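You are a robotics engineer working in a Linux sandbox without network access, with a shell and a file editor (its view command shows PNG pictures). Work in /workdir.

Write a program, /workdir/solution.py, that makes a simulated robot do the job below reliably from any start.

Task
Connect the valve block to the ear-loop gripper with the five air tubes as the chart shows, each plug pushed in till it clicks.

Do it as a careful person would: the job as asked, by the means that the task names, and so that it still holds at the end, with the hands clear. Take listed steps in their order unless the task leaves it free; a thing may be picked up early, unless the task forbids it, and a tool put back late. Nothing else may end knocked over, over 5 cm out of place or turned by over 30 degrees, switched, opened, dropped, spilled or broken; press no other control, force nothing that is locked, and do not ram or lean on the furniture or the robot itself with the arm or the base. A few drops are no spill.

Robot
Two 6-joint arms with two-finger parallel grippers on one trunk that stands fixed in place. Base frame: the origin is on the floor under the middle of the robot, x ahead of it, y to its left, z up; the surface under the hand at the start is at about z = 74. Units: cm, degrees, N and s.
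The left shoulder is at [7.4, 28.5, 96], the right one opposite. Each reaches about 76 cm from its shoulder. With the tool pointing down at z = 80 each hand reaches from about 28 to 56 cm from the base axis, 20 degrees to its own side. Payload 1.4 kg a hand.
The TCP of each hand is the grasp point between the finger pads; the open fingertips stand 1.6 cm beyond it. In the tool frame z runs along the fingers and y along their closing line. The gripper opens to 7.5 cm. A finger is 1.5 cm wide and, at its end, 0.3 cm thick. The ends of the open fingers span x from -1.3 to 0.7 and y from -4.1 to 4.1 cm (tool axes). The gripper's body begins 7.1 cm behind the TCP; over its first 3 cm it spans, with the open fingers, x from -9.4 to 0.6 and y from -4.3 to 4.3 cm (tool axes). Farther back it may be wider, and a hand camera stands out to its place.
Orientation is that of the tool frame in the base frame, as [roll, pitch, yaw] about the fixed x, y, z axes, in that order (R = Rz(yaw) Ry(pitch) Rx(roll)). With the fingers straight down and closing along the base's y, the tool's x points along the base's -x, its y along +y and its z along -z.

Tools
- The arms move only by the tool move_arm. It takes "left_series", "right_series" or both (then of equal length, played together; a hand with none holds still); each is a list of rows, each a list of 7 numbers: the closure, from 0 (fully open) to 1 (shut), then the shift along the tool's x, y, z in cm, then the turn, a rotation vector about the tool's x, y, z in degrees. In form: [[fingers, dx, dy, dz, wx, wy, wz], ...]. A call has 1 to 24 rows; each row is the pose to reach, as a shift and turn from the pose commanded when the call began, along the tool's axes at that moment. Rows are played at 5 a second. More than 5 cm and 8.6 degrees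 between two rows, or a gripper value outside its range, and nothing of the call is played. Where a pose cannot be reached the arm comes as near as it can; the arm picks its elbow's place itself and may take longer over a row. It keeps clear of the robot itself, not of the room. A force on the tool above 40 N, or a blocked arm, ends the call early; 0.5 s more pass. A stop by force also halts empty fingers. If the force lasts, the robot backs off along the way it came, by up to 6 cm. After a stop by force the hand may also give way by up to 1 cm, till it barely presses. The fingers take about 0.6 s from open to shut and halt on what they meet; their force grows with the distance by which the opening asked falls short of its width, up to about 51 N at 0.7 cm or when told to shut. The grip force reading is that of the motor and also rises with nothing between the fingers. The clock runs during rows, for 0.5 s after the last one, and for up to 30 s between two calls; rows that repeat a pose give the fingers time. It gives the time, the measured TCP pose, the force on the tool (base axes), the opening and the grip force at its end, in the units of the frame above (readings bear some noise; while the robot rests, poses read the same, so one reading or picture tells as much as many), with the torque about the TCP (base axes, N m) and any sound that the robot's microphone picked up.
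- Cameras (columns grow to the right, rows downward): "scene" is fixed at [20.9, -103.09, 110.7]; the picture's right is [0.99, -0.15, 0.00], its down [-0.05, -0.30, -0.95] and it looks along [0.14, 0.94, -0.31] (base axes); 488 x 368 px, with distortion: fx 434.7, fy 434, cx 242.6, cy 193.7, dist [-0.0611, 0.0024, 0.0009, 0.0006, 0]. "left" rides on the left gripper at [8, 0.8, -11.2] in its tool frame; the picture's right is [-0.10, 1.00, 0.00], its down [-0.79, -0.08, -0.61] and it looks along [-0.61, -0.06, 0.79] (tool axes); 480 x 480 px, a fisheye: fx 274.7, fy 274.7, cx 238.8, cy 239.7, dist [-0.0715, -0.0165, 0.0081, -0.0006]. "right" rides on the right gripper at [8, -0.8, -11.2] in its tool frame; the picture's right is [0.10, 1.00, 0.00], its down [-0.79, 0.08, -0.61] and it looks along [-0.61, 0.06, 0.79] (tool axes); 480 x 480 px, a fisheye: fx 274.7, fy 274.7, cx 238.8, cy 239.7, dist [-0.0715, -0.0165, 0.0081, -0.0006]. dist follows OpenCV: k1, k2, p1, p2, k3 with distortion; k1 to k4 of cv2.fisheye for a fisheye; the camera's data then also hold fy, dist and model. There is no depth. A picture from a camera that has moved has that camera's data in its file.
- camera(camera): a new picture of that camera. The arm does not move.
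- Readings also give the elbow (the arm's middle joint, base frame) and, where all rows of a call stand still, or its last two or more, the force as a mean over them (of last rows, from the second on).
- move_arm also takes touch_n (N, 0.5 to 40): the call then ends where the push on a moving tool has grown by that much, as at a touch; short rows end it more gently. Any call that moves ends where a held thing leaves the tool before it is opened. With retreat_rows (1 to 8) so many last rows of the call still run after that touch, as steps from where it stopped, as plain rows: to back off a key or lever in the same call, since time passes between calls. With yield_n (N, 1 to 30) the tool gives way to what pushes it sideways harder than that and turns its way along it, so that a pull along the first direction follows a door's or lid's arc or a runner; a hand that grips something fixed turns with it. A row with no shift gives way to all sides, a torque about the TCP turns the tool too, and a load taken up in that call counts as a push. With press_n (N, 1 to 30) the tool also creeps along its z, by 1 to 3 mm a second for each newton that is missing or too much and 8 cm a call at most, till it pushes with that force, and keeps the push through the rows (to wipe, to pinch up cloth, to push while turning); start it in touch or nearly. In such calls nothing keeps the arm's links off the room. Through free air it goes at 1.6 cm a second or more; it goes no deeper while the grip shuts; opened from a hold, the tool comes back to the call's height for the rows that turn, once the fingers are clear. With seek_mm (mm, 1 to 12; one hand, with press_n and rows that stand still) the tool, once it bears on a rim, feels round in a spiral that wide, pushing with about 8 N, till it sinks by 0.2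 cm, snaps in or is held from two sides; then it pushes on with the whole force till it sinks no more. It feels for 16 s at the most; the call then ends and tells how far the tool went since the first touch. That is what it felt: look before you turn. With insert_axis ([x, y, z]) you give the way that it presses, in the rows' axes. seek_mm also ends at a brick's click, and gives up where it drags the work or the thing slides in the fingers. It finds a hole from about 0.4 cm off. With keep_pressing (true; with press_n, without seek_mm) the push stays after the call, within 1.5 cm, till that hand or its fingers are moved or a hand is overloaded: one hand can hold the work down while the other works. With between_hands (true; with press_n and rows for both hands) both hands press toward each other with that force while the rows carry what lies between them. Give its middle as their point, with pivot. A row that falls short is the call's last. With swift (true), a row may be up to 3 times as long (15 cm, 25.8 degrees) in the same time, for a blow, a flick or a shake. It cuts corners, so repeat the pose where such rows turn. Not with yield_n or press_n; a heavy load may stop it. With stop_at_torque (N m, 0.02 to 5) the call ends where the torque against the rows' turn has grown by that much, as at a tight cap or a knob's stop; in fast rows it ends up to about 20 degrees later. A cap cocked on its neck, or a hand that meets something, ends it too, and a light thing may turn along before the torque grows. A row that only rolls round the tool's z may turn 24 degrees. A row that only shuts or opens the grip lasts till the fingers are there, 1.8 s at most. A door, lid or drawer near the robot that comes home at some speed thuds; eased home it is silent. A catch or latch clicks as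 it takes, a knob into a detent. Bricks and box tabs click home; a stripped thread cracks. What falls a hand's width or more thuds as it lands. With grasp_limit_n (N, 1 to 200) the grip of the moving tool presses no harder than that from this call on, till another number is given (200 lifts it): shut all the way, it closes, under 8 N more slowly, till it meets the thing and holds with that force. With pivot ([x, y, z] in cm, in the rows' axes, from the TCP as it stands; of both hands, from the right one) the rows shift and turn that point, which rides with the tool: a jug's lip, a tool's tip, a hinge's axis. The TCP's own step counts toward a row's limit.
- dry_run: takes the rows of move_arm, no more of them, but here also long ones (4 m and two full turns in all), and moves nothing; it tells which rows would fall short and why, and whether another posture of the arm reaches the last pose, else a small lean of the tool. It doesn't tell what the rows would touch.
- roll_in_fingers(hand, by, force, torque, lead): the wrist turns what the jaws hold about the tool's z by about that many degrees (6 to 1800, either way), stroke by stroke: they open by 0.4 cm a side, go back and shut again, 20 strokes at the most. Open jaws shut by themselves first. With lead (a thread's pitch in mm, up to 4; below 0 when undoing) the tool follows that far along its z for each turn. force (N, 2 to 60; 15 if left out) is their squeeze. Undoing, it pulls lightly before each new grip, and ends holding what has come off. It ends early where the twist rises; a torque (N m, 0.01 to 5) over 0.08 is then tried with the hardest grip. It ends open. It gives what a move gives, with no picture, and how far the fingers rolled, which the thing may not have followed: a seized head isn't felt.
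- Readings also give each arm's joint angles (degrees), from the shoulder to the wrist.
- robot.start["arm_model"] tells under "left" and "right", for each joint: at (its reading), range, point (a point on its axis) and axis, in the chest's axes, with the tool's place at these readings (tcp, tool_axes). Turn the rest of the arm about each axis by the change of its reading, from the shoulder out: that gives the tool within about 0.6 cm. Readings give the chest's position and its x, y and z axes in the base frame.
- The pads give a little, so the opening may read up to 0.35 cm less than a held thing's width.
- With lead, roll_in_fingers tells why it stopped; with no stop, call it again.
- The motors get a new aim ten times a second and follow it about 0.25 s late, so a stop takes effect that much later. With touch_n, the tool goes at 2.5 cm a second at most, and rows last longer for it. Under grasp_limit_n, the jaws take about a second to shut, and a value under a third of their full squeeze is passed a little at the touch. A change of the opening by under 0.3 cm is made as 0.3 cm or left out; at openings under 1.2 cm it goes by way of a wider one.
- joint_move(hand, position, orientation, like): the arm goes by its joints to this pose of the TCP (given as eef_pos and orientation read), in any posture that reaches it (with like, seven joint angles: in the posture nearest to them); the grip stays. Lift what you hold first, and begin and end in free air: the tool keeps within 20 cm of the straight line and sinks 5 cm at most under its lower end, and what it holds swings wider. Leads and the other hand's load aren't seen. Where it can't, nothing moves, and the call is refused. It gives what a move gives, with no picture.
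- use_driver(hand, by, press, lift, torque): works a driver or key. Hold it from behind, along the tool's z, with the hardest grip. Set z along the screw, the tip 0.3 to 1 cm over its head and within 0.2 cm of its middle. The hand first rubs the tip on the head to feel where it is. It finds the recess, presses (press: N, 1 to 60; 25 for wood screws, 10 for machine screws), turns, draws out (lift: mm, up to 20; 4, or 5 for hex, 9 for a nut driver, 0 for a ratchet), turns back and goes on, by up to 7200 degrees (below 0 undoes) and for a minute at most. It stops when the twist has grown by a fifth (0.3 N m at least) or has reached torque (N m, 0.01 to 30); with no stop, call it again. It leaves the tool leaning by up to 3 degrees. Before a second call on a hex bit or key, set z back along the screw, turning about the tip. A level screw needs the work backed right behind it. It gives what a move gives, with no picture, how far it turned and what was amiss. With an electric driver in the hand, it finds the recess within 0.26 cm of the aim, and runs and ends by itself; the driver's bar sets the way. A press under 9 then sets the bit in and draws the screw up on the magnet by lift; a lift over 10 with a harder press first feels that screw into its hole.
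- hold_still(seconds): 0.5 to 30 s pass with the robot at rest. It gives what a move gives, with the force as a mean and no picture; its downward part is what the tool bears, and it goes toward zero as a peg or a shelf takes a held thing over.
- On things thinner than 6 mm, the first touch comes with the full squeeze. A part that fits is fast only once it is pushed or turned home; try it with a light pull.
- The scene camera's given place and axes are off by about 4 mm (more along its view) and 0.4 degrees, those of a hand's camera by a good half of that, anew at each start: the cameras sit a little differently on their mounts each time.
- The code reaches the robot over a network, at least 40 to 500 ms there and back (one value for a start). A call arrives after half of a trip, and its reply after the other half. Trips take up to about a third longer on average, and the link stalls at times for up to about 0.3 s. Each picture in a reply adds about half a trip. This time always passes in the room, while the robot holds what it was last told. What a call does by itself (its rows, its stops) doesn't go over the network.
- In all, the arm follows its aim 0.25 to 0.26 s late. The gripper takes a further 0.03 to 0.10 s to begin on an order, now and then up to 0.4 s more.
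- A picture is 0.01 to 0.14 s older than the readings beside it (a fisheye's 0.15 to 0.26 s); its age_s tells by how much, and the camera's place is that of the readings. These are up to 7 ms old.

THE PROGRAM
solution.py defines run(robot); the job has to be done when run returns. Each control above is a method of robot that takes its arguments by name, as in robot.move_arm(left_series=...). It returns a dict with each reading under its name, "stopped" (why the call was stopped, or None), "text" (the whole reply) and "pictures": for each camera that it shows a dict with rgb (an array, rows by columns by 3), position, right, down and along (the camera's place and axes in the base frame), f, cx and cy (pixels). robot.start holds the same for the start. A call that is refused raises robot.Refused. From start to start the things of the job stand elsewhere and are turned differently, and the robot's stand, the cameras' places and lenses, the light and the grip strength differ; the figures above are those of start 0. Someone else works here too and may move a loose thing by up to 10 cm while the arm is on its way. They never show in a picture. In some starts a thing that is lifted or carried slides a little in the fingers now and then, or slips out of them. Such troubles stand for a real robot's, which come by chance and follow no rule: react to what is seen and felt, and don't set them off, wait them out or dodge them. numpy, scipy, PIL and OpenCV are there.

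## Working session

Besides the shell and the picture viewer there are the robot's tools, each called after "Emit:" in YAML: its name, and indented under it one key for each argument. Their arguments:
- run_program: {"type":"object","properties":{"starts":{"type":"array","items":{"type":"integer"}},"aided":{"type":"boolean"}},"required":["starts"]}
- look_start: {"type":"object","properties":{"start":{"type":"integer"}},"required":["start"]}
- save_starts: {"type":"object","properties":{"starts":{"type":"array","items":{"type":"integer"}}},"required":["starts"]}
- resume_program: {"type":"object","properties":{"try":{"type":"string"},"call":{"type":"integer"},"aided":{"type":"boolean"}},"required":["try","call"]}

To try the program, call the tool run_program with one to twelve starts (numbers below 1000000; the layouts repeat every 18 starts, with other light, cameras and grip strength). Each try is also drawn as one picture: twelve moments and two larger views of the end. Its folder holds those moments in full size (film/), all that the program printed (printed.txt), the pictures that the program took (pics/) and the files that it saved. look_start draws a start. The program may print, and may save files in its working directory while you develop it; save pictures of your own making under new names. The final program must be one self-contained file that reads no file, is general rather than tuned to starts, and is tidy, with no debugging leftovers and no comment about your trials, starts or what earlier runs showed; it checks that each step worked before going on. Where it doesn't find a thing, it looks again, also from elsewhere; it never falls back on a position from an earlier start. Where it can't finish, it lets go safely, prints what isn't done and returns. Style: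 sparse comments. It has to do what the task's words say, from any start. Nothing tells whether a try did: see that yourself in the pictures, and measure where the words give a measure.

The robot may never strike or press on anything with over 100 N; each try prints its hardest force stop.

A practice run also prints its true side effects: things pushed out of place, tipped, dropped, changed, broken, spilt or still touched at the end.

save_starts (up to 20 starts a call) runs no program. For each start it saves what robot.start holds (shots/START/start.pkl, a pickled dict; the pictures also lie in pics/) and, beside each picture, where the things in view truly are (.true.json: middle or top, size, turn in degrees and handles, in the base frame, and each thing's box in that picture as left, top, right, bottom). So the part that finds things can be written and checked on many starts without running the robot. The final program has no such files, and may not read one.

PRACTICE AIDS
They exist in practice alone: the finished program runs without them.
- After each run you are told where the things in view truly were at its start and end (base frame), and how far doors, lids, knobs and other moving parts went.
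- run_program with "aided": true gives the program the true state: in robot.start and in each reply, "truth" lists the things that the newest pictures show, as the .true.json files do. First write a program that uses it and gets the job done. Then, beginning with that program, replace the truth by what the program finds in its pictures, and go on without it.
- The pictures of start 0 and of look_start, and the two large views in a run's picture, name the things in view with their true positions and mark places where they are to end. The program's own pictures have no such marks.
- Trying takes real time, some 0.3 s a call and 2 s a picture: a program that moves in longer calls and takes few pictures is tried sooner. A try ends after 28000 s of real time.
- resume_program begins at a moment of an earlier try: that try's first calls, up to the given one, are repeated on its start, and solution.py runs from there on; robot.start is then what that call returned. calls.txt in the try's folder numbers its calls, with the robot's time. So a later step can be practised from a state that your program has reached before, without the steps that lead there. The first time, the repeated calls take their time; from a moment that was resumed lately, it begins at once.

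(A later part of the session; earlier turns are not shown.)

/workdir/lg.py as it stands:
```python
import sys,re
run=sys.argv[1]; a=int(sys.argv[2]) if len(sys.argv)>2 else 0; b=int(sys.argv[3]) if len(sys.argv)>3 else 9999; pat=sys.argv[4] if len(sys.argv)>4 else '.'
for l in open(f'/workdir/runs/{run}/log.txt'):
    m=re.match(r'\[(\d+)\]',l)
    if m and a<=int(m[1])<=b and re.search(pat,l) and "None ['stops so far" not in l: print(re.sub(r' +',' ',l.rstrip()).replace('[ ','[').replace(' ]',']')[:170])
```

Emit:
run_program:
  starts: [108,109,110,111,112,113,114,115,116,118,120,121]
  aided: true

```text
start 108: the program ran to its end; ended at 792 s after 579 calls; force stops 0; side effects: none; picture: runs/022_start108/film.png
truly, at the start (base frame, cm): blue air tube middle [29.8, -10.8, 74.3]; blue plug middle [31.1, 17.9, 74.7], turned -3.0 degrees; blue plug middle [28.6, -39.6, 74.7], turned -4.0 degrees; red air tube middle [37.6, -7.2, 74.3]; red plug middle [40.7, 21.5, 74.7], turned -6.0 degrees; red plug middle [34.6, -35.8, 74.7], turned -6.0 degrees; yellow air tube middle [26.9, -24.8, 74.3]; yellow plug middle [24.7, 3.9, 74.7], turned 5.0 degrees; yellow plug middle [29.2, -53.5, 74.7], turned 4.0 degrees; green air tube middle [40.6, -19.3, 74.3]; green plug middle [42.0, 9.4, 74.7], turned -9.0 degrees; green plug middle [41.0, -48.1, 74.7], turned 1.0 degrees; black air tube middle [39.1, -25.7, 74.3]; black plug middle [39.6, 3.1, 74.7], turned -4.0 degrees; black plug middle [39.3, -54.5, 74.7], turned 0.0 degrees
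truly, at the end (base frame, cm): blue air tube middle [48.7, -7.2, 82.1]; blue plug middle [49.5, 3.9, 78.7], turned -2.0 degrees; blue plug middle [49.5, -27.3, 78.7], turned 121.0 degrees; red air tube middle [50.2, -14.4, 82.2]; red plug middle [49.5, -0.3, 78.7], turned 30.0 degrees; red plug middle [49.5, -23.1, 78.7], turned -179.0 degrees; yellow air tube middle [47.3, -20.8, 81.2]; yellow plug middle [49.5, -4.5, 78.7], turned 29.0 degrees; yellow plug middle [49.5, -35.7, 78.7], turned 118.0 degrees; green air tube middle [46.6, -24.2, 80.9]; green plug middle [49.5, -8.7, 78.7], turned 60.0 degrees; green plug middle [49.5, -39.9, 78.7], turned -152.0 degrees; black air tube middle [49.0, -13.8, 84.6]; black plug middle [49.5, -12.9, 78.7], turned 63.0 degrees; black plug middle [49.5, -31.5, 78.7], turned 150.0 degrees
[72] Trying again: the fingers missed the red tube
[408] Trying again: the grip on the blue plug reads 0.0 cm
[579] SUM seated 10 t=792.1 real=1534

start 109: the program ran to its end; ended at 939 s after 863 calls; force stops 1, the hardest at 44 N; side effects: none; picture: runs/022_start109/film.png
truly, at the start (base frame, cm): blue air tube middle [24.0, -15.1, 74.3]; blue plug middle [23.8, 13.7, 74.7], turned 0.0 degrees; blue plug middle [24.2, -43.9, 74.7], turned 0.0 degrees; red air tube middle [31.8, -13.1, 74.4]; red plug middle [32.1, 15.6, 74.7], turned 0.0 degrees; red plug middle [28.6, -41.6, 74.7], turned -18.0 degrees; yellow air tube middle [26.8, -4.8, 74.3]; yellow plug middle [24.1, 23.9, 74.7], turned 5.0 degrees; yellow plug middle [29.5, -33.5, 74.7], turned 6.0 degrees; green air tube middle [36.8, -5.7, 74.3]; green plug middle [39.4, 23.0, 74.7], turned -5.0 degrees; green plug middle [34.2, -34.4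, 74.7], turned -5.0 degrees; black air tube middle [30.2, -20.3, 74.3]; black plug middle [28.9, 8.3, 74.7], turned 5.0 degrees; black plug middle [33.2, -48.8, 74.7], turned 4.0 degrees; tube chart middle [67.8, -6.3, 87.3], turned -94.0 degrees
truly, at the end (base frame, cm): blue air tube middle [40.9, -6.7, 80.4]; blue plug middle [44.5, 8.9, 78.7], turned 28.0 degrees; blue plug middle [44.5, -22.3, 78.7], turned 123.0 degrees; red air tube middle [44.2, -9.8, 79.8]; red plug middle [44.5, 4.7, 78.7], turned 30.0 degrees; red plug middle [44.5, -18.1, 78.7], turned 118.0 degrees; yellow air tube middle [40.1, -14.4, 80.5]; yellow plug middle [44.5, 0.5, 78.7], turned 30.0 degrees; yellow plug middle [44.5, -30.7, 78.7], turned 152.0 degrees; green air tube middle [42.3, -17.3, 80.9]; green plug middle [44.5, -3.7, 78.7], turned 28.0 degrees; green plug middle [44.5, -34.9, 78.7], turned -180.0 degrees; black air tube middle [42.8, -19.2, 81.0]; black plug middle [44.5, -7.9, 78.7], turned 37.0 degrees; black plug middle [44.5, -26.5, 78.7], turned 151.0 degrees
[176] Trying again: the fingers do not get round the red plug
[481] Trying again: a move was stopped: stopped in row 8 (right hand): the force on the tool passed its limit at 44 N (the readings are from after the stop); the commanded pose is now the measured one
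[498] Trying again: no hand gets at the blue plug for the gripper block
[513] Trying again: no hand gets at the blue plug for the gripper block
[528] Trying again: no hand gets at the blue plug for the gripper block
[543] Trying again: no hand gets at the blue plug for the gripper block
[558] Trying again: no hand gets at the blue plug for the gripper block
[573] Trying again: no hand gets at the blue plug for the gripper block
[588] Trying again: no hand gets at the blue plug for the gripper block
[603] Trying again: no hand gets at the blue plug for the gripper block
[618] Trying again: no hand gets at the blue plug for the gripper block
[633] Trying again: no hand gets at the blue plug for the gripper block
[648] Trying again: no hand gets at the blue plug for the gripper block
[663] Trying again: no hand gets at the blue plug for the gripper block
[678] Trying again: no hand gets at the blue plug for the gripper block
[693] Trying again: no hand gets at the blue plug for the gripper block
[708] Trying again: no hand gets at the blue plug for the gripper block
[723] Trying again: no hand gets at the blue plug for the gripper block
[738] Trying again: no hand gets at the blue plug for the gripper block
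[753] Trying again: no hand gets at the blue plug for the gripper block
[770] Trying again: no hand gets at the blue plug for the gripper block
[785] Trying again: no hand gets at the blue plug for the gripper block
[800] Trying again: no hand gets at the blue plug for the gripper block
[815] Trying again: no hand gets at the blue plug for the gripper block
[830] Trying again: no hand gets at the blue plug for the gripper block
[845] Trying again: no hand gets at the blue plug for the gripper block
[860] Trying again: no hand gets at the blue plug for the gripper block
[863] SUM seated 9 t=939.0 real=1740

start 110: the program ran to its end; ended at 521 s after 338 calls; force stops 0; side effects: none; picture: runs/022_start110/film.png
truly, at the start (base frame, cm): blue air tube middle [34.8, -15.1, 74.3]; blue plug middle [33.5, 13.7, 74.7], turned 3.0 degrees; blue plug middle [36.1, -43.9, 74.7], turned 3.0 degrees; red air tube middle [42.9, 1.6, 74.3]; red plug middle [43.4, 30.4, 74.7], turned -2.0 degrees; red plug middle [42.1, -27.1, 74.7], turned -8.0 degrees; yellow air tube middle [31.5, -5.1, 74.3]; yellow plug middle [32.1, 23.7, 74.7], turned -1.0 degrees; yellow plug middle [30.9, -33.9, 74.7], turned -1.0 degrees; green air tube middle [45.8, -7.7, 74.3]; green plug middle [45.9, 21.1, 74.7], turned 0.0 degrees; green plug middle [45.7, -36.5, 74.7], turned 0.0 degrees; black air tube middle [40.3, -11.4, 74.3]; black plug middle [39.9, 17.4, 74.7], turned 1.0 degrees; black plug middle [41.0, -40.2, 74.7], turned 2.0 degrees
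truly, at the end (base frame, cm): blue air tube middle [51.0, -1.1, 80.5]; blue plug middle [54.5, 13.9, 78.7], turned 30.0 degrees; blue plug middle [54.5, -17.3, 78.7], turned 142.0 degrees; red air tube middle [51.7, -4.7, 80.1]; red plug middle [54.5, 9.7, 78.7], turned 30.0 degrees; red plug middle [54.5, -13.1, 78.8], turned -179.0 degrees; yellow air tube middle [50.8, -9.8, 80.5]; yellow plug middle [54.5, 5.5, 78.7], turned 32.0 degrees; yellow plug middle [54.5, -25.7, 78.8], turned 179.0 degrees; green air tube middle [54.7, -14.3, 83.8]; green plug middle [54.5, 1.3, 78.7], turned 29.0 degrees; green plug middle [54.5, -29.9, 78.7], turned -179.0 degrees; black air tube middle [53.3, -15.2, 81.5]; black plug middle [54.5, -2.9, 78.7], turned 29.0 degrees; black plug middle [54.5, -21.5, 78.7], turned -180.0 degrees
[338] SUM seated 10 t=519.7 real=1049

start 111: the program ran to its end; ended at 738 s after 465 calls; force stops 0; side effects: none; picture: runs/022_start111/film.png
truly, at the start (base frame, cm): blue air tube middle [34.3, -1.8, 74.3]; blue plug middle [34.1, 27.0, 74.7], turned 0.0 degrees; blue plug middle [34.6, -30.6, 74.7], turned 0.0 degrees; red air tube middle [41.8, -9.9, 74.3]; red plug middle [40.7, 18.8, 74.7], turned 6.0 degrees; red plug middle [41.5, -38.8, 74.7], turned -1.0 degrees; yellow air tube middle [29.3, -0.7, 74.3]; yellow plug middle [29.3, 28.1, 74.7], turned 0.0 degrees; yellow plug middle [29.2, -29.5, 74.7], turned 0.0 degrees; green air tube middle [43.5, -2.6, 74.3]; green plug middle [42.1, 26.2, 74.7], turned -1.0 degrees; green plug middle [44.4, -31.4, 74.7], turned 0.0 degrees; black air tube middle [40.9, 3.8, 74.3]; black plug middle [43.3, 32.5, 74.7], turned -3.0 degrees; black plug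 middle [38.6, -24.9, 74.7], turned -5.0 degrees
truly, at the end (base frame, cm): blue air tube middle [58.7, -5.0, 81.3]; blue plug middle [54.5, 13.9, 78.7], turned 29.0 degrees; blue plug middle [54.5, -17.3, 78.7], turned 117.0 degrees; red air tube middle [53.5, -9.0, 81.6]; red plug middle [54.5, 9.7, 78.7], turned 29.0 degrees; red plug middle [54.5, -13.1, 78.7], turned 153.0 degrees; yellow air tube middle [50.8, -10.6, 80.7]; yellow plug middle [54.5, 5.5, 78.7], turned 30.0 degrees; yellow plug middle [54.5, -25.7, 78.7], turned 119.0 degrees; green air tube middle [51.1, -15.6, 80.9]; green plug middle [54.5, 1.3, 78.7], turned 28.0 degrees; green plug middle [54.5, -29.9, 78.7], turned 178.0 degrees; black air tube middle [51.7, -10.7, 79.8]; black plug middle [54.5, -2.9, 78.7], turned 31.0 degrees; black plug middle [54.5, -21.5, 78.7], turned 2.0 degrees
[303] Trying again: the fingers do not get round the black plug
[358] Trying again: the fingers missed the black tube
[465] SUM seated 10 t=737.1 real=1632

start 112: the program ran to its end; ended at 1012 s after 589 calls; force stops 1, the hardest at 40 N; side effects: none; picture: runs/022_start112/film.png
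truly, at the start (base frame, cm): blue air tube middle [29.8, -19.8, 74.3]; blue plug middle [28.1, 8.9, 74.7], turned 3.0 degrees; blue plug middle [31.6, -48.5, 74.7], turned 3.0 degrees; red air tube middle [34.9, -7.1, 74.3]; red plug middle [35.0, 21.7, 74.7], turned 0.0 degrees; red plug middle [34.7, -35.9, 74.7], turned 0.0 degrees; yellow air tube middle [24.3, -16.9, 74.3]; yellow plug middle [22.5, 11.8, 74.7], turned 3.0 degrees; yellow plug middle [26.0, -45.7, 74.7], turned 3.0 degrees; green air tube middle [43.0, -11.4, 74.3]; green plug middle [44.3, 17.3, 74.7], turned -2.0 degrees; green plug middle [41.8, -40.2, 74.7], turned -2.0 degrees; black air tube middle [32.1, -13.4, 74.3]; black plug middle [31.2, 15.4, 74.7], turned 2.0 degrees; black plug middle [33.0, -42.1, 74.7], turned 2.0 degrees; tube chart middle [73.2, -22.4, 87.3], turned -97.0 degrees
truly, at the end (base frame, cm): blue air tube middle [45.1, -6.8, 79.7]; blue plug middle [49.5, 8.9, 78.7], turned 29.0 degrees; blue plug middle [49.5, -22.3, 78.7], turned -179.0 degrees; red air tube middle [45.2, -10.5, 79.5]; red plug middle [49.5, 4.7, 78.7], turned 30.0 degrees; red plug middle [49.5, -18.1, 78.7], turned 146.0 degrees; yellow air tube middle [50.1, -11.3, 81.9]; yellow plug middle [49.5, 0.5, 78.7], turned -8.0 degrees; yellow plug middle [49.5, -30.7, 78.8], turned 62.0 degrees; green air tube middle [48.2, -15.8, 80.7]; green plug middle [49.5, -3.7, 78.7], turned 30.0 degrees; green plug middle [49.6, -34.9, 78.7], turned -29.0 degrees; black air tube middle [49.1, -19.9, 80.9]; black plug middle [49.5, -7.9, 78.7], turned 29.0 degrees; black plug middle [49.5, -26.5, 78.7], turned -122.0 degrees; tube chart middle [73.2, -22.4, 87.3], turned -97.0 degrees
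[176] Trying again: the yellow plug does not find its port
[589] SUM seated 10 t=1010.4 real=2017

start 113: the program ran to its end; ended at 586 s after 404 calls; force stops 0; side effects: none; picture: runs/022_start113/film.png
truly, at the start (base frame, cm): blue air tube middle [30.0, 7.5, 74.3]; blue plug middle [32.6, 36.2, 74.7], turned -5.0 degrees; blue plug middle [27.4, -21.2, 74.7], turned -5.0 degrees; red air tube middle [36.7, -6.9, 74.3]; red plug middle [37.0, 21.9, 74.7], turned -1.0 degrees; red plug middle [36.4, -35.7, 74.7], turned -1.0 degrees; yellow air tube middle [25.5, -7.1, 74.3]; yellow plug middle [25.4, 21.6, 74.7], turned 0.0 degrees; yellow plug middle [25.6, -36.0, 74.7], turned 0.0 degrees; green air tube middle [43.1, -3.1, 74.3]; green plug middle [45.6, 25.6, 74.7], turned -4.0 degrees; green plug middle [40.8, -31.6, 74.7], turned 1.0 degrees; black air tube middle [42.4, 4.1, 74.4]; black plug middle [41.8, 32.9, 74.7], turned 0.0 degrees; black plug middle [43.3, -24.5, 74.7], turned 9.0 degrees
truly, at the end (base frame, cm): blue air tube middle [44.7, 4.1, 80.5]; blue plug middle [49.5, 18.9, 78.7], turned 32.0 degrees; blue plug middle [49.5, -12.3, 78.7], turned 150.0 degrees; red air tube middle [48.2, -1.2, 80.4]; red plug middle [49.5, 14.7, 78.7], turned 32.0 degrees; red plug middle [49.5, -8.1, 78.7], turned 146.0 degrees; yellow air tube middle [45.3, -4.8, 80.2]; yellow plug middle [49.5, 10.5, 78.7], turned 29.0 degrees; yellow plug middle [49.5, -20.7, 78.7], turned 150.0 degrees; green air tube middle [48.2, -9.3, 81.2]; green plug middle [49.5, 6.3, 78.7], turned 30.0 degrees; green plug middle [49.5, -24.9, 78.7], turned -151.0 degrees; black air tube middle [50.1, -5.7, 80.6]; black plug middle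 [49.5, 2.1, 78.7], turned 30.0 degrees; black plug middle [49.5, -16.5, 78.7], turned -61.0 degrees
[308] Trying again: the fingers missed the black tube
[404] SUM seated 10 t=585.1 real=1123

start 114: the program ran to its end; ended at 1260 s after 907 calls; force stops 0; side effects: none; picture: runs/022_start114/film.png
truly, at the start (base frame, cm): blue air tube middle [35.3, 4.1, 74.4]; blue plug middle [38.3, 32.0, 74.7], turned -15.0 degrees; blue plug middle [33.7, -24.1, 74.7], turned -6.0 degrees; red air tube middle [42.1, -3.0, 74.3]; red plug middle [42.1, 25.8, 74.7], turned 0.0 degrees; red plug middle [42.1, -31.8, 74.7], turned 0.0 degrees; yellow air tube middle [34.2, 10.2, 74.5]; yellow plug middle [36.2, 38.0, 74.7], turned -20.0 degrees; yellow plug middle [35.8, -18.0, 74.7], turned -7.0 degrees; green air tube middle [46.5, -1.8, 74.3]; green plug middle [46.0, 27.0, 74.7], turned 1.0 degrees; green plug middle [47.0, -30.6, 74.7], turned 1.0 degrees; black air tube middle [38.6, -11.1, 74.3]; black plug middle [38.4, 17.7, 74.7], turned 0.0 degrees; black plug middle [38.8, -39.9, 74.7], turned 0.0 degrees
truly, at the end (base frame, cm): blue air tube middle [52.9, -4.3, 82.2]; blue plug middle [54.5, 18.8, 78.8], turned 24.0 degrees; blue plug middle [54.5, -12.4, 78.7], turned -174.0 degrees; red air tube middle [49.9, 1.1, 78.4]; red plug middle [54.5, 14.7, 78.7], turned 28.0 degrees; red plug middle [54.5, -8.1, 78.7], turned 151.0 degrees; yellow air tube middle [50.8, -3.6, 80.2]; yellow plug middle [54.5, 10.5, 78.7], turned 60.0 degrees; yellow plug middle [54.5, -20.6, 78.7], turned 60.0 degrees; green air tube middle [49.3, -10.3, 78.3]; green plug middle [54.5, 6.3, 78.7], turned 30.0 degrees; green plug middle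 [54.5, -24.9, 78.7], turned 122.0 degrees; black air tube middle [50.6, -11.4, 79.1]; black plug middle [54.5, 2.1, 78.7], turned 29.0 degrees; black plug middle [54.5, -16.5, 78.7], turned 139.0 degrees
[480] Trying again: the fingers missed the yellow tube
[514] Trying again: the yellow tube is taut
[527] Trying again: the fingers missed the yellow tube
[532] Trying again: no hand gets at the yellow plug for the gripper block
[555] Trying again: the yellow tube is taut
[615] Trying again: the fingers missed the yellow tube
[620] Trying again: no hand gets at the yellow plug for the gripper block
[647] Trying again: the yellow tube is taut
[664] Trying again: the yellow tube is taut
[907] SUM seated 10 t=1259.2 real=3228

start 115: the program ran to its end; ended at 1599 s after 1154 calls; force stops 1, the hardest at 40 N; side effects: none; picture: runs/022_start115/film.png
truly, at the start (base frame, cm): blue air tube middle [32.0, -21.2, 74.3]; blue plug middle [29.8, 7.5, 74.7], turned 4.0 degrees; blue plug middle [33.9, -49.9, 74.7], turned 4.0 degrees; red air tube middle [44.2, -6.0, 74.4]; red plug middle [44.1, 22.7, 74.7], turned -2.0 degrees; red plug middle [42.8, -34.6, 74.7], turned -4.0 degrees; yellow air tube middle [24.4, -5.5, 74.3]; yellow plug middle [23.7, 23.3, 74.7], turned 1.0 degrees; yellow plug middle [25.0, -34.3, 74.7], turned 1.0 degrees; green air tube middle [42.2, -11.6, 74.3]; green plug middle [47.2, 16.3, 74.7], turned -14.0 degrees; green plug middle [40.7, -40.1, 74.7], turned -8.0 degrees; black air tube middle [36.0, -3.7, 74.3]; black plug middle [39.6, 24.9, 74.7], turned -7.0 degrees; black plug middle [30.6, -31.8, 74.7], turned -23.0 degrees; tube chart middle [71.2, -15.7, 87.3], turned -93.0 degrees
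truly, at the end (base frame, cm): blue air tube middle [46.3, -10.2, 78.9]; blue plug middle [49.5, 8.9, 78.7], turned 28.0 degrees; blue plug middle [49.5, -22.3, 78.7], turned 135.0 degrees; red air tube middle [46.5, -13.0, 79.0]; red plug middle [49.5, 4.7, 78.7], turned 37.0 degrees; red plug middle [49.5, -18.1, 78.7], turned 120.0 degrees; yellow air tube middle [46.3, -17.6, 79.7]; yellow plug middle [49.5, 0.5, 78.7], turned 30.0 degrees; yellow plug middle [49.5, -30.7, 78.7], turned 177.0 degrees; green air tube middle [47.7, -12.2, 79.1]; green plug middle [49.5, -3.7, 78.7], turned 35.0 degrees; green plug middle [50.9, -35.4, 78.8], turned 139.0 degrees; black air tube middle [47.3, -19.7, 80.7]; black plug middle [49.5, -7.9, 78.7], turned 29.0 degrees; black plug middle [49.5, -26.5, 78.7], turned -148.0 degrees; tube chart middle [71.2, -15.7, 87.3], turned -93.0 degrees
[369] Trying again: the right hand fell short by 4.5 cm
[459] Trying again: the green plug does not find its port
[529] Trying again: the green plug does not find its port
[599] Trying again: the green plug does not find its port
[669] Trying again: the green plug does not find its port
[739] Trying again: the green plug does not find its port
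[800] Trying again: the grip on the green plug reads 0.0 cm
[842] Trying again: no hand gets at the green plug for the gripper block
[881] Trying again: no hand gets at the green plug for the gripper block
[930] Trying again: no hand gets at the green plug for the gripper block
[945] Trying again: no hand gets at the green plug for the gripper block
[960] Trying again: no hand gets at the green plug for the gripper block
[975] Trying again: no hand gets at the green plug for the gripper block
[990] Trying again: no hand gets at the green plug for the gripper block
[1005] Trying again: no hand gets at the green plug for the gripper block
[1020] Trying again: no hand gets at the green plug for the gripper block
[1037] Trying again: no hand gets at the green plug for the gripper block
[1052] Trying again: no hand gets at the green plug for the gripper block
[1067] Trying again: no hand gets at the green plug for the gripper block
[1082] Trying again: no hand gets at the green plug for the gripper block
[1097] Trying again: no hand gets at the green plug for the gripper block
[1112] Trying again: no hand gets at the green plug for the gripper block
[1127] Trying again: no hand gets at the green plug for the gripper block
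[1154] SUM seated 9 t=1598.6 real=4424

start 116: the program ran to its end; ended at 1309 s after 873 calls; force stops 0; side effects: air yellow a on the floor; picture: runs/022_start116/film.png
truly, at the start (base frame, cm): blue air tube middle [31.5, 6.7, 74.3]; blue plug middle [31.1, 35.4, 74.7], turned 2.0 degrees; blue plug middle [30.1, -22.0, 74.7], turned -6.0 degrees; red air tube middle [45.9, -12.4, 74.4]; red plug middle [41.5, 15.9, 74.7], turned 1.0 degrees; red plug middle [51.4, -40.6, 74.7], turned 10.0 degrees; yellow air tube middle [27.4, -4.2, 74.3]; yellow plug middle [28.3, 24.6, 74.7], turned -2.0 degrees; yellow plug middle [26.6, -33.0, 74.7], turned -2.0 degrees; green air tube middle [44.2, -3.3, 74.3]; green plug middle [46.6, 25.1, 74.7], turned 3.0 degrees; green plug middle [41.6, -31.9, 74.7], turned -7.0 degrees; black air tube middle [36.1, -3.9, 74.3]; black plug middle [39.8, 24.7, 74.7], turned -7.0 degrees; black plug middle [32.2, -32.5, 74.7], turned -9.0 degrees
truly, at the end (base frame, cm): blue air tube middle [50.1, 3.8, 80.2]; blue plug middle [54.5, 18.9, 78.7], turned 26.0 degrees; blue plug middle [54.5, -12.3, 78.7], turned -180.0 degrees; red air tube middle [52.9, 1.2, 79.8]; red plug middle [54.5, 14.7, 78.7], turned 61.0 degrees; red plug middle [54.5, -8.1, 78.7], turned 121.0 degrees; yellow air tube middle [21.1, -34.6, 1.9]; yellow plug middle [16.5, -6.6, 5.3], turned 5.0 degrees; green air tube middle [47.5, -5.9, 78.4]; green plug middle [54.5, 6.3, 78.7], turned 31.0 degrees; green plug middle [35.9, -24.6, 74.7], turned 4.0 degrees; black air tube middle [52.1, -10.0, 80.0]; black plug middle [54.5, 2.1, 78.7], turned 29.0 degrees; black plug middle [54.5, -16.5, 78.7], turned 179.0 degrees
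[156] Trying again: a move was stopped: stopped in row 11 (left hand): the held thing left the tool; the commanded pose is now the measured one
[183] Trying again: the fingers missed the green tube
[214] Trying again: the grip on the green plug reads 0.0 cm
[245] Trying again: the green tube is taut
[275] Trying again: the left hand fell short by 3.5 cm
[382] Trying again: no hand gets at the yellow plug for the valve block
[397] Trying again: no hand gets at the yellow plug for the valve block
[412] Trying again: no hand gets at the yellow plug for the valve block
[427] Trying again: no hand gets at the yellow plug for the valve block
[442] Trying again: no hand gets at the yellow plug for the valve block
[457] Trying again: no hand gets at the yellow plug for the valve block
[472] Trying again: no hand gets at the yellow plug for the valve block
[487] Trying again: no hand gets at the yellow plug for the valve block
[502] Trying again: no hand gets at the yellow plug for the valve block
[517] Trying again: no hand gets at the yellow plug for the valve block
[532] Trying again: no hand gets at the yellow plug for the valve block
[705] Trying again: no hand gets at the yellow plug for the gripper block
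[720] Trying again: no hand gets at the yellow plug for the gripper block
[735] Trying again: no hand gets at the yellow plug for the gripper block
[750] Trying again: no hand gets at the yellow plug for the gripper block
[765] Trying again: no hand gets at the yellow plug for the gripper block
[780] Trying again: no hand gets at the yellow plug for the gripper block
[795] Trying again: no hand gets at the yellow plug for the gripper block
[810] Trying again: no hand gets at the yellow plug for the gripper block
[825] Trying again: no hand gets at the yellow plug for the gripper block
[840] Trying again: no hand gets at the yellow plug for the gripper block
[855] Trying again: no hand gets at the yellow plug for the gripper block
[870] Trying again: no hand gets at the yellow plug for the gripper block
[873] SUM seated 7 t=1307.5 real=2721

start 118: the program ran to its end; ended at 445 s after 339 calls; force stops 0; side effects: none; picture: runs/022_start118/film.png
truly, at the start (base frame, cm): blue air tube middle [29.5, -15.0, 74.3]; blue plug middle [29.0, 13.8, 74.7], turned 2.0 degrees; blue plug middle [28.8, -43.7, 74.7], turned 0.0 degrees; red air tube middle [39.6, -1.5, 74.3]; red plug middle [42.6, 27.1, 74.7], turned -6.0 degrees; red plug middle [36.7, -30.1, 74.7], turned -2.0 degrees; yellow air tube middle [27.6, -16.8, 74.5]; yellow plug middle [25.3, 11.9, 74.7], turned 0.0 degrees; yellow plug middle [31.7, -45.3, 74.7], turned -172.0 degrees; green air tube middle [34.9, 4.3, 74.3]; green plug middle [28.8, 32.3, 74.7], turned 11.0 degrees; green plug middle [39.9, -23.9, 74.7], turned 9.0 degrees; black air tube middle [36.3, -4.4, 74.4]; black plug middle [38.3, 23.4, 74.7], turned 16.0 degrees; black plug middle [33.4, -32.6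, 74.7], turned 7.0 degrees; tube chart middle [74.6, -16.4, 87.3], turned -84.0 degrees
truly, at the end (base frame, cm): blue air tube middle [52.3, -5.3, 83.7]; blue plug middle [49.5, 13.9, 78.7], turned 29.0 degrees; blue plug middle [49.5, -17.3, 78.7], turned 155.0 degrees; red air tube middle [49.8, -3.5, 81.2]; red plug middle [49.5, 9.7, 78.7], turned 29.0 degrees; red plug middle [49.5, -13.1, 78.7], turned 149.0 degrees; yellow air tube middle [50.4, -11.3, 83.9]; yellow plug middle [49.5, 5.5, 78.7], turned 89.0 degrees; yellow plug middle [49.5, -25.7, 78.7], turned 121.0 degrees; green air tube middle [48.6, -11.2, 81.7]; green plug middle [49.5, 1.3, 78.7], turned 30.0 degrees; green plug middle [49.5, -29.9, 78.7], turned -121.0 degrees; black air tube middle [52.7, -14.6, 81.6]; black plug middle [49.5, -2.9, 78.7], turned 27.0 degrees; black plug middle [49.5, -21.5, 78.7], turned -147.0 degrees
[339] SUM seated 10 t=445.1 real=1013

start 120: the program ran to its end; ended at 783 s after 542 calls; force stops 0; side effects: none; picture: runs/022_start120/film.png
truly, at the start (base frame, cm): blue air tube middle [23.3, -4.8, 74.3]; blue plug middle [23.7, 24.0, 74.7], turned -1.0 degrees; blue plug middle [23.0, -33.5, 74.7], turned -1.0 degrees; red air tube middle [28.9, 5.4, 74.3]; red plug middle [27.5, 34.1, 74.7], turned 3.0 degrees; red plug middle [30.6, -23.4, 74.7], turned 3.0 degrees; yellow air tube middle [18.1, 1.9, 74.3]; yellow plug middle [19.5, 30.7, 74.7], turned -3.0 degrees; yellow plug middle [16.8, -26.8, 74.7], turned -3.0 degrees; green air tube middle [34.1, 1.5, 74.3]; green plug middle [31.7, 30.2, 74.7], turned 5.0 degrees; green plug middle [36.5, -27.2, 74.7], turned 5.0 degrees; black air tube middle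 [31.5, -12.2, 74.4]; black plug middle [22.5, 14.7, 74.7], turned 26.0 degrees; black plug middle [36.4, -40.5, 74.7], turned 9.0 degrees; tube chart middle [68.2, 0.1, 87.3], turned -100.0 degrees
truly, at the end (base frame, cm): blue air tube middle [40.0, 3.2, 79.8]; blue plug middle [44.5, 18.9, 78.7], turned 32.0 degrees; blue plug middle [44.5, -12.3, 78.7], turned 158.0 degrees; red air tube middle [38.3, 3.0, 79.7]; red plug middle [44.5, 14.7, 78.7], turned 0.0 degrees; red plug middle [44.5, -8.1, 78.7], turned -148.0 degrees; yellow air tube middle [39.9, -4.9, 80.3]; yellow plug middle [44.5, 10.5, 78.7], turned 29.0 degrees; yellow plug middle [44.5, -20.7, 78.7], turned 121.0 degrees; green air tube middle [41.4, -9.5, 80.9]; green plug middle [44.5, 6.3, 78.7], turned 28.0 degrees; green plug middle [44.5, -24.9, 78.7], turned 150.0 degrees; black air tube middle [42.8, 0.3, 80.8]; black plug middle [44.5, 2.1, 78.7], turned 37.0 degrees; black plug middle [44.5, -16.5, 78.7], turned 153.0 degrees; tube chart middle [68.2, 0.1, 87.3], turned -100.0 degrees
[542] SUM seated 10 t=782.0 real=1663

start 121: the program ran to its end; ended at 580 s after 394 calls; force stops 1, the hardest at 40 N; side effects: none; picture: runs/022_start121/film.png
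truly, at the start (base frame, cm): blue air tube middle [25.0, 6.5, 74.3]; blue plug middle [22.5, 35.1, 74.7], turned 4.0 degrees; blue plug middle [32.5, -20.6, 74.7], turned 33.0 degrees; red air tube middle [37.4, 3.7, 74.3]; red plug middle [38.0, 32.5, 74.7], turned -1.0 degrees; red plug middle [36.7, -25.1, 74.7], turned -1.0 degrees; yellow air tube middle [26.4, -5.2, 74.3]; yellow plug middle [25.7, 23.6, 74.7], turned 1.0 degrees; yellow plug middle [27.0, -34.0, 74.7], turned 2.0 degrees; green air tube middle [41.0, -6.1, 74.3]; green plug middle [39.3, 22.6, 74.7], turned 3.0 degrees; green plug middle [42.8, -34.9, 74.7], turned 3.0 degrees; black air tube middle [32.5, -4.1, 74.3]; black plug middle [30.3, 24.6, 74.7], turned 5.0 degrees; black plug middle [34.8, -32.9, 74.7], turned 3.0 degrees
truly, at the end (base frame, cm): blue air tube middle [45.7, 3.1, 80.1]; blue plug middle [49.5, 18.9, 78.7], turned 29.0 degrees; blue plug middle [49.5, -12.3, 78.7], turned 179.0 degrees; red air tube middle [47.5, 1.2, 81.6]; red plug middle [49.5, 14.7, 78.7], turned 23.0 degrees; red plug middle [49.5, -8.1, 78.7], turned -151.0 degrees; yellow air tube middle [46.7, -6.2, 80.2]; yellow plug middle [49.5, 10.5, 78.7], turned 28.0 degrees; yellow plug middle [49.5, -20.7, 78.7], turned 179.0 degrees; green air tube middle [47.5, -9.8, 81.0]; green plug middle [49.5, 6.3, 78.7], turned 29.0 degrees; green plug middle [49.5, -24.9, 78.7], turned 120.0 degrees; black air tube middle [51.8, -5.0, 85.0]; black plug middle [49.5, 2.1, 78.7], turned 30.0 degrees; black plug middle [49.5, -16.5, 78.7], turned 161.0 degrees
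[336] Trying again: a move was stopped: stopped in row 3 (right hand): the force on the tool passed its limit at 40 N (the readings are from after the stop); the commanded pose is now the measured one
[394] SUM seated 10 t=579.6 real=1262
```

```bash
cd /workdir && python3 lg.py 022_start116 0 385 '==|drag|Trying|survey|lay|rake|!!|pinched|width|miss ' | cut -c1-230 | head -120
```

```text
[17] survey bla(38 25 82) bla(32 -32 262) blu(30 36 90) blu(29 -22 264) gre(45 25 92) gre(41 -32 264) red(40 16 88) yel(27 25 88) yel(26 -33 268)
[17] == black left at [38.39 24.91] 82.0 t=18.9 real=32
[19] drag red [40.33 11.21] 93 [4.98 0.28] left (0, 0, 0)
[26] pinched 3 0.2 [0.3 -0.04 -0.24]
[34] survey bla(38 25 82) bla(32 -32 262) blu(30 36 92) blu(29 -22 264) gre(45 25 88) gre(41 -32 264) red(45 16 90) yel(27 25 86) yel(26 -33 268)
[34] == black left at [38.47 24.78] 82.0 t=48.7 real=68
[41] width 1.4 [-0. -0.02 -0.28] (0, 35.0, 0)
[51] !! None ['heard: snap']
[59] survey bla(31 -35 232) blu(30 36 92) blu(29 -22 264) gre(45 25 92) gre(41 -32 264) red(45 16 88) yel(27 25 88) yel(26 -33 268)
[59] == green left at [45.46 25.13] 92.0 t=95.4 real=133
[61] drag red [45.2 10.62] 89 [-5.11 0.1] left (0, 18, 0)
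[68] pinched 1 0.27 [0.11 0.25 -0.28]
[76] survey bla(31 -35 232) blu(30 36 92) blu(29 -22 264) gre(44 25 66) gre(39 -32 264) red(40 17 90) yel(27 25 88) yel(26 -33 268)
[76] == green left at [43.74 24.96] 66.0 t=124.0 real=175
[78] drag red [39.93 11.46] 95 [-5. -0.42] left (0, 18, 0)
[85] pinched 3 0.27 [0.16 0.06 -0.25]
[93] survey bla(30 -36 232) blu(30 36 90) blu(29 -22 264) gre(41 23 54) gre(39 -32 260) red(34 16 96) yel(27 25 88) yel(26 -33 268)
[93] == green left at [40.83 23.38] 54.0 t=152.8 real=217
[95] drag red [34.78 11.78] 100 [-4.79 -0.85] left (0, 18, 0)
[102] pinched 3 0.27 [-0.18 0.03 -0.27]
[110] survey bla(30 -36 232) blu(30 36 92) blu(29 -22 264) gre(37 22 48) gre(39 -32 266) red(29 16 104) yel(27 25 88) yel(26 -33 268)
[110] == green left at [36.54 22.25] 48.0 t=182.6 real=259
[112] drag green [33.75 18.91] 47 [3.55 -3.26] left (0, 18, 0)
[119] pinched 4 0.2 [0.13 0.1 -0.22]
[127] survey bla(30 -36 232) blu(30 36 92) blu(29 -22 264) gre(40 20 42) gre(39 -32 264) red(29 16 104) yel(27 25 88) yel(26 -33 268)
[127] == green left at [39.79 19.58] 42.0 t=212.7 real=300
[134] width 1.29 [0.38 -0.29 0.35] (0, 35.0, 0)
[156] !! stopped in row 11 (left hand): the held thing left the tool; the commanded pose is now the measured one ['stopped in row 11 (left hand): the held thing left the 
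[156] Trying again: a move was stopped: stopped in row 11 (left hand): the held thing left the tool; the commanded pose is now the measured one
[162] survey bla(29 -37 238) blu(30 36 92) blu(29 -22 264) gre(40 -33 294) red(28 15 96) yel(27 25 88) yel(26 -33 268)
[165] survey bla(29 -37 238) blu(30 36 92) blu(29 -22 264) gre(40 -33 294) red(28 15 96) red(51 -38 286) yel(27 25 88) yel(26 -33 268)
[168] survey bla(29 -37 238) blu(30 36 90) blu(29 -22 264) gre(40 -33 294) red(28 15 96) red(51 -38 286) yel(27 25 86) yel(26 -33 268)
[171] survey bla(29 -37 238) blu(30 36 90) blu(29 -22 264) gre(40 -33 294) red(28 15 96) red(51 -38 286) yel(27 25 86) yel(26 -33 268)
[174] survey bla(29 -37 238) blu(30 36 90) blu(30 -22 264) gre(40 -33 294) red(28 14 96) red(51 -38 286) yel(27 25 86) yel(26 -33 268)
[174] == green left at None None t=292.4 real=453
[174] drag green [47.32 0.64] -139 [-9. 5.] left (180, 0, 0)
[182] pinched 0 0.0 [0.63 -0.54 0.2]
[183] !! None ["left hand out of reach, approached as far as the arm can: row 1 (row 1: the arm can't take that pose from this posture; short by 0.0 cm and 3.0 degrees)"]
[183] Trying again: the fingers missed the green tube
[186] miss left [-1.17 0.71 -1.23] [1.13 4.41 -8.29 6.46 0.92 2.01]
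[188] survey bla(29 -37 238) blu(30 36 90) blu(29 -22 264) gre(40 -33 296) red(28 15 96) yel(27 25 86) yel(26 -33 268)
[191] survey bla(29 -37 238) blu(30 36 90) blu(29 -22 264) gre(40 -33 296) red(28 15 96) red(51 -38 286) yel(27 25 86) yel(26 -33 268)
[194] survey bla(29 -37 238) blu(30 36 90) blu(29 -22 264) gre(40 -33 296) red(28 15 96) red(51 -38 286) yel(27 25 86) yel(26 -33 270)
[197] survey bla(29 -37 238) blu(30 36 90) blu(29 -22 264) gre(40 -33 296) red(28 15 96) red(51 -38 286) yel(27 25 86) yel(26 -33 270)
[200] survey bla(29 -37 238) blu(30 36 90) blu(30 -22 264) gre(40 -33 296) red(28 14 96) red(51 -38 286) yel(27 25 86) yel(26 -33 270)
[200] == green left at None None t=334.8 real=519
[214] Trying again: the grip on the green plug reads 0.0 cm
[220] survey bla(29 -37 238) blu(30 36 90) blu(29 -22 264) gre(40 -33 294) red(28 15 96) yel(27 25 88) yel(26 -33 268)
[223] survey bla(29 -37 238) blu(30 36 90) blu(29 -22 264) gre(40 -33 296) red(28 15 96) red(51 -38 286) yel(27 25 88) yel(26 -33 268)
[226] survey bla(29 -37 238) blu(30 36 92) blu(29 -22 264) gre(40 -33 296) red(28 15 96) red(51 -38 286) yel(27 25 86) yel(26 -33 270)
[229] survey bla(29 -37 238) blu(30 36 92) blu(29 -22 264) gre(40 -33 296) red(28 15 96) red(51 -38 286) yel(27 25 86) yel(26 -33 270)
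[232] survey bla(29 -37 238) blu(30 36 92) blu(30 -22 266) gre(40 -33 296) red(28 14 96) red(51 -38 286) yel(27 25 86) yel(26 -33 268)
[232] == green left at None None t=379.2 real=567
[232] drag green [43.66 0.01] -142 [-9. 5.] left (0, -18, 0)
[240] pinched 7 0.2 [0.2 -0.17 -0.13]
[243] miss left [1.4 -0.23 0.37] [1.34 0.11 0.35 2.53 -1.04 0.65]
[244] miss left [2.84 -0.34 0.83] [1.93 0.35 0.95 4.23 -2.65 0.35]
[245] Trying again: the green tube is taut
[250] survey bla(29 -36 238) blu(30 36 92) blu(29 -22 264) gre(39 -30 286) red(28 15 98) yel(27 25 88) yel(26 -33 268)
[253] survey bla(29 -36 238) blu(30 36 92) blu(29 -22 264) gre(39 -30 284) red(28 15 98) red(51 -38 286) yel(27 25 88) yel(26 -33 268)
[256] survey bla(29 -37 238) blu(30 36 90) blu(29 -22 264) gre(39 -30 284) red(28 15 98) red(51 -38 286) yel(27 25 86) yel(26 -33 268)
[259] survey bla(29 -37 238) blu(30 36 90) blu(29 -22 264) gre(39 -30 284) red(28 15 98) red(51 -38 286) yel(27 25 86) yel(26 -33 268)
[262] survey bla(29 -37 238) blu(30 36 90) blu(30 -22 266) gre(39 -30 284) red(28 14 96) red(51 -38 286) yel(27 25 86) yel(26 -33 270)
[262] == green left at None None t=422.1 real=626
[262] drag green [41.23 7.14] -166 [-7.59 5.] left (0, 0, 0)
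[272] pinched 5 0.23 [-0.02 -0.04 -0.3]
[273] miss left [1.21 -0.48 0.3] [0.85 0.23 0.71 2.24 0.42 0.52]
[274] miss left [3.38 -0.77 0.66] [1.48 0.78 1.25 5.83 -0.71 0.34]
[275] Trying again: the left hand fell short by 3.5 cm
[278] !! None ['left hand out of reach, approached as far as the arm can: row 5 (row 5: joint 4 at its end (1 is at the shoulder); short by 0.9 cm and 1.0 degrees)']
[280] survey bla(29 -37 240) blu(30 36 92) blu(29 -22 264) gre(38 -28 280) red(28 15 98) yel(27 25 88) yel(26 -33 268)
[283] survey bla(29 -37 240) blu(30 36 92) blu(29 -22 264) gre(39 -27 280) red(28 15 98) red(51 -38 286) yel(27 25 88) yel(26 -33 268)
[286] survey bla(29 -37 238) blu(30 36 90) blu(29 -22 264) gre(39 -27 280) red(28 15 98) red(51 -38 286) yel(27 25 86) yel(26 -33 268)
[287] miss left [-0.24 0.01 -0.79] [0.91 -0.4 0.76 -0.72 -0. 0.29]
[289] survey bla(29 -37 238) blu(30 36 90) blu(29 -22 264) gre(39 -27 280) red(28 15 98) red(51 -38 288) yel(27 25 86) yel(26 -33 268)
[292] survey bla(29 -37 238) blu(30 36 90) blu(30 -22 264) gre(39 -27 280) red(28 14 98) red(51 -38 288) yel(27 25 86) yel(26 -33 268)
[292] == green left at None None t=466.1 real=684
[292] drag green [40.55 13.13] -148 [-6.58 5.] left (0, 0, 0)
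[300] pinched 6 0.2 [0.21 -0.07 -0.35]
[309] survey bla(29 -37 252) blu(30 36 90) blu(29 -22 264) gre(36 -24 280) red(28 15 98) yel(27 25 88) yel(26 -33 268)
[312] survey bla(29 -37 252) blu(30 36 90) blu(29 -22 264) gre(46 24 354) gre(37 -24 276) red(28 15 98) red(51 -38 286) yel(27 25 88) yel(26 -33 268)
[312] == green left at [46.19 23.98] 354.0 t=495.6 real=736
[320] width 1.25 [0.51 0.02 -0.23] (180, -18, 0)
[321] lay [43.5 30.72 75.74] True
[328] survey bla(29 -37 254) blu(30 36 90) blu(29 -22 264) gre(43 30 74) gre(36 -24 280) red(28 15 98) yel(27 25 88) yel(26 -33 268)
[328] == green left at [42.93 30.2] 74.0 t=524.3 real=775
[335] width 1.4 [0.02 0. -0.3] (0, 35.0, 0)
[345] !! None ['heard: snap']
[353] survey bla(29 -37 256) blu(30 36 90) blu(29 -22 264) gre(36 -24 278) red(28 15 98) yel(27 25 88) yel(26 -33 268)
[353] == yellow left at [27.12 24.66] 88.0 t=570.5 real=847
[355] drag yellow [27.01 19.45] 94 [-5. -0.32] left (15, 18, 0)
[362] pinched 3 0.2 [0.03 0.14 -0.24]
[366] !! None ['heard: thud, thud, thud']
[370] survey bla(29 -37 256) blu(30 36 92) blu(29 -22 264) gre(36 -24 278) red(29 15 92)
[373] survey bla(29 -37 256) blu(30 36 92) blu(29 -22 264) gre(36 -24 282) red(29 15 92) red(51 -38 286)
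[376] survey bla(29 -37 254) blu(30 36 90) blu(29 -22 264) gre(36 -24 282) red(29 15 92) red(51 -38 286)
[379] survey bla(29 -37 254) blu(30 36 90) blu(29 -22 264) gre(36 -24 282) red(29 15 92) red(51 -38 288)
[382] survey bla(29 -37 254) blu(30 36 90) blu(30 -22 264) gre(36 -24 282) red(29 14 92) red(51 -38 288)
[382] == yellow left at None None t=613.3 real=923
[382] Trying again: no hand gets at the yellow plug for the valve block
[385] survey bla(29 -37 254) blu(30 36 92) blu(30 -22 264) gre(36 -24 278) red(29 15 92)
```

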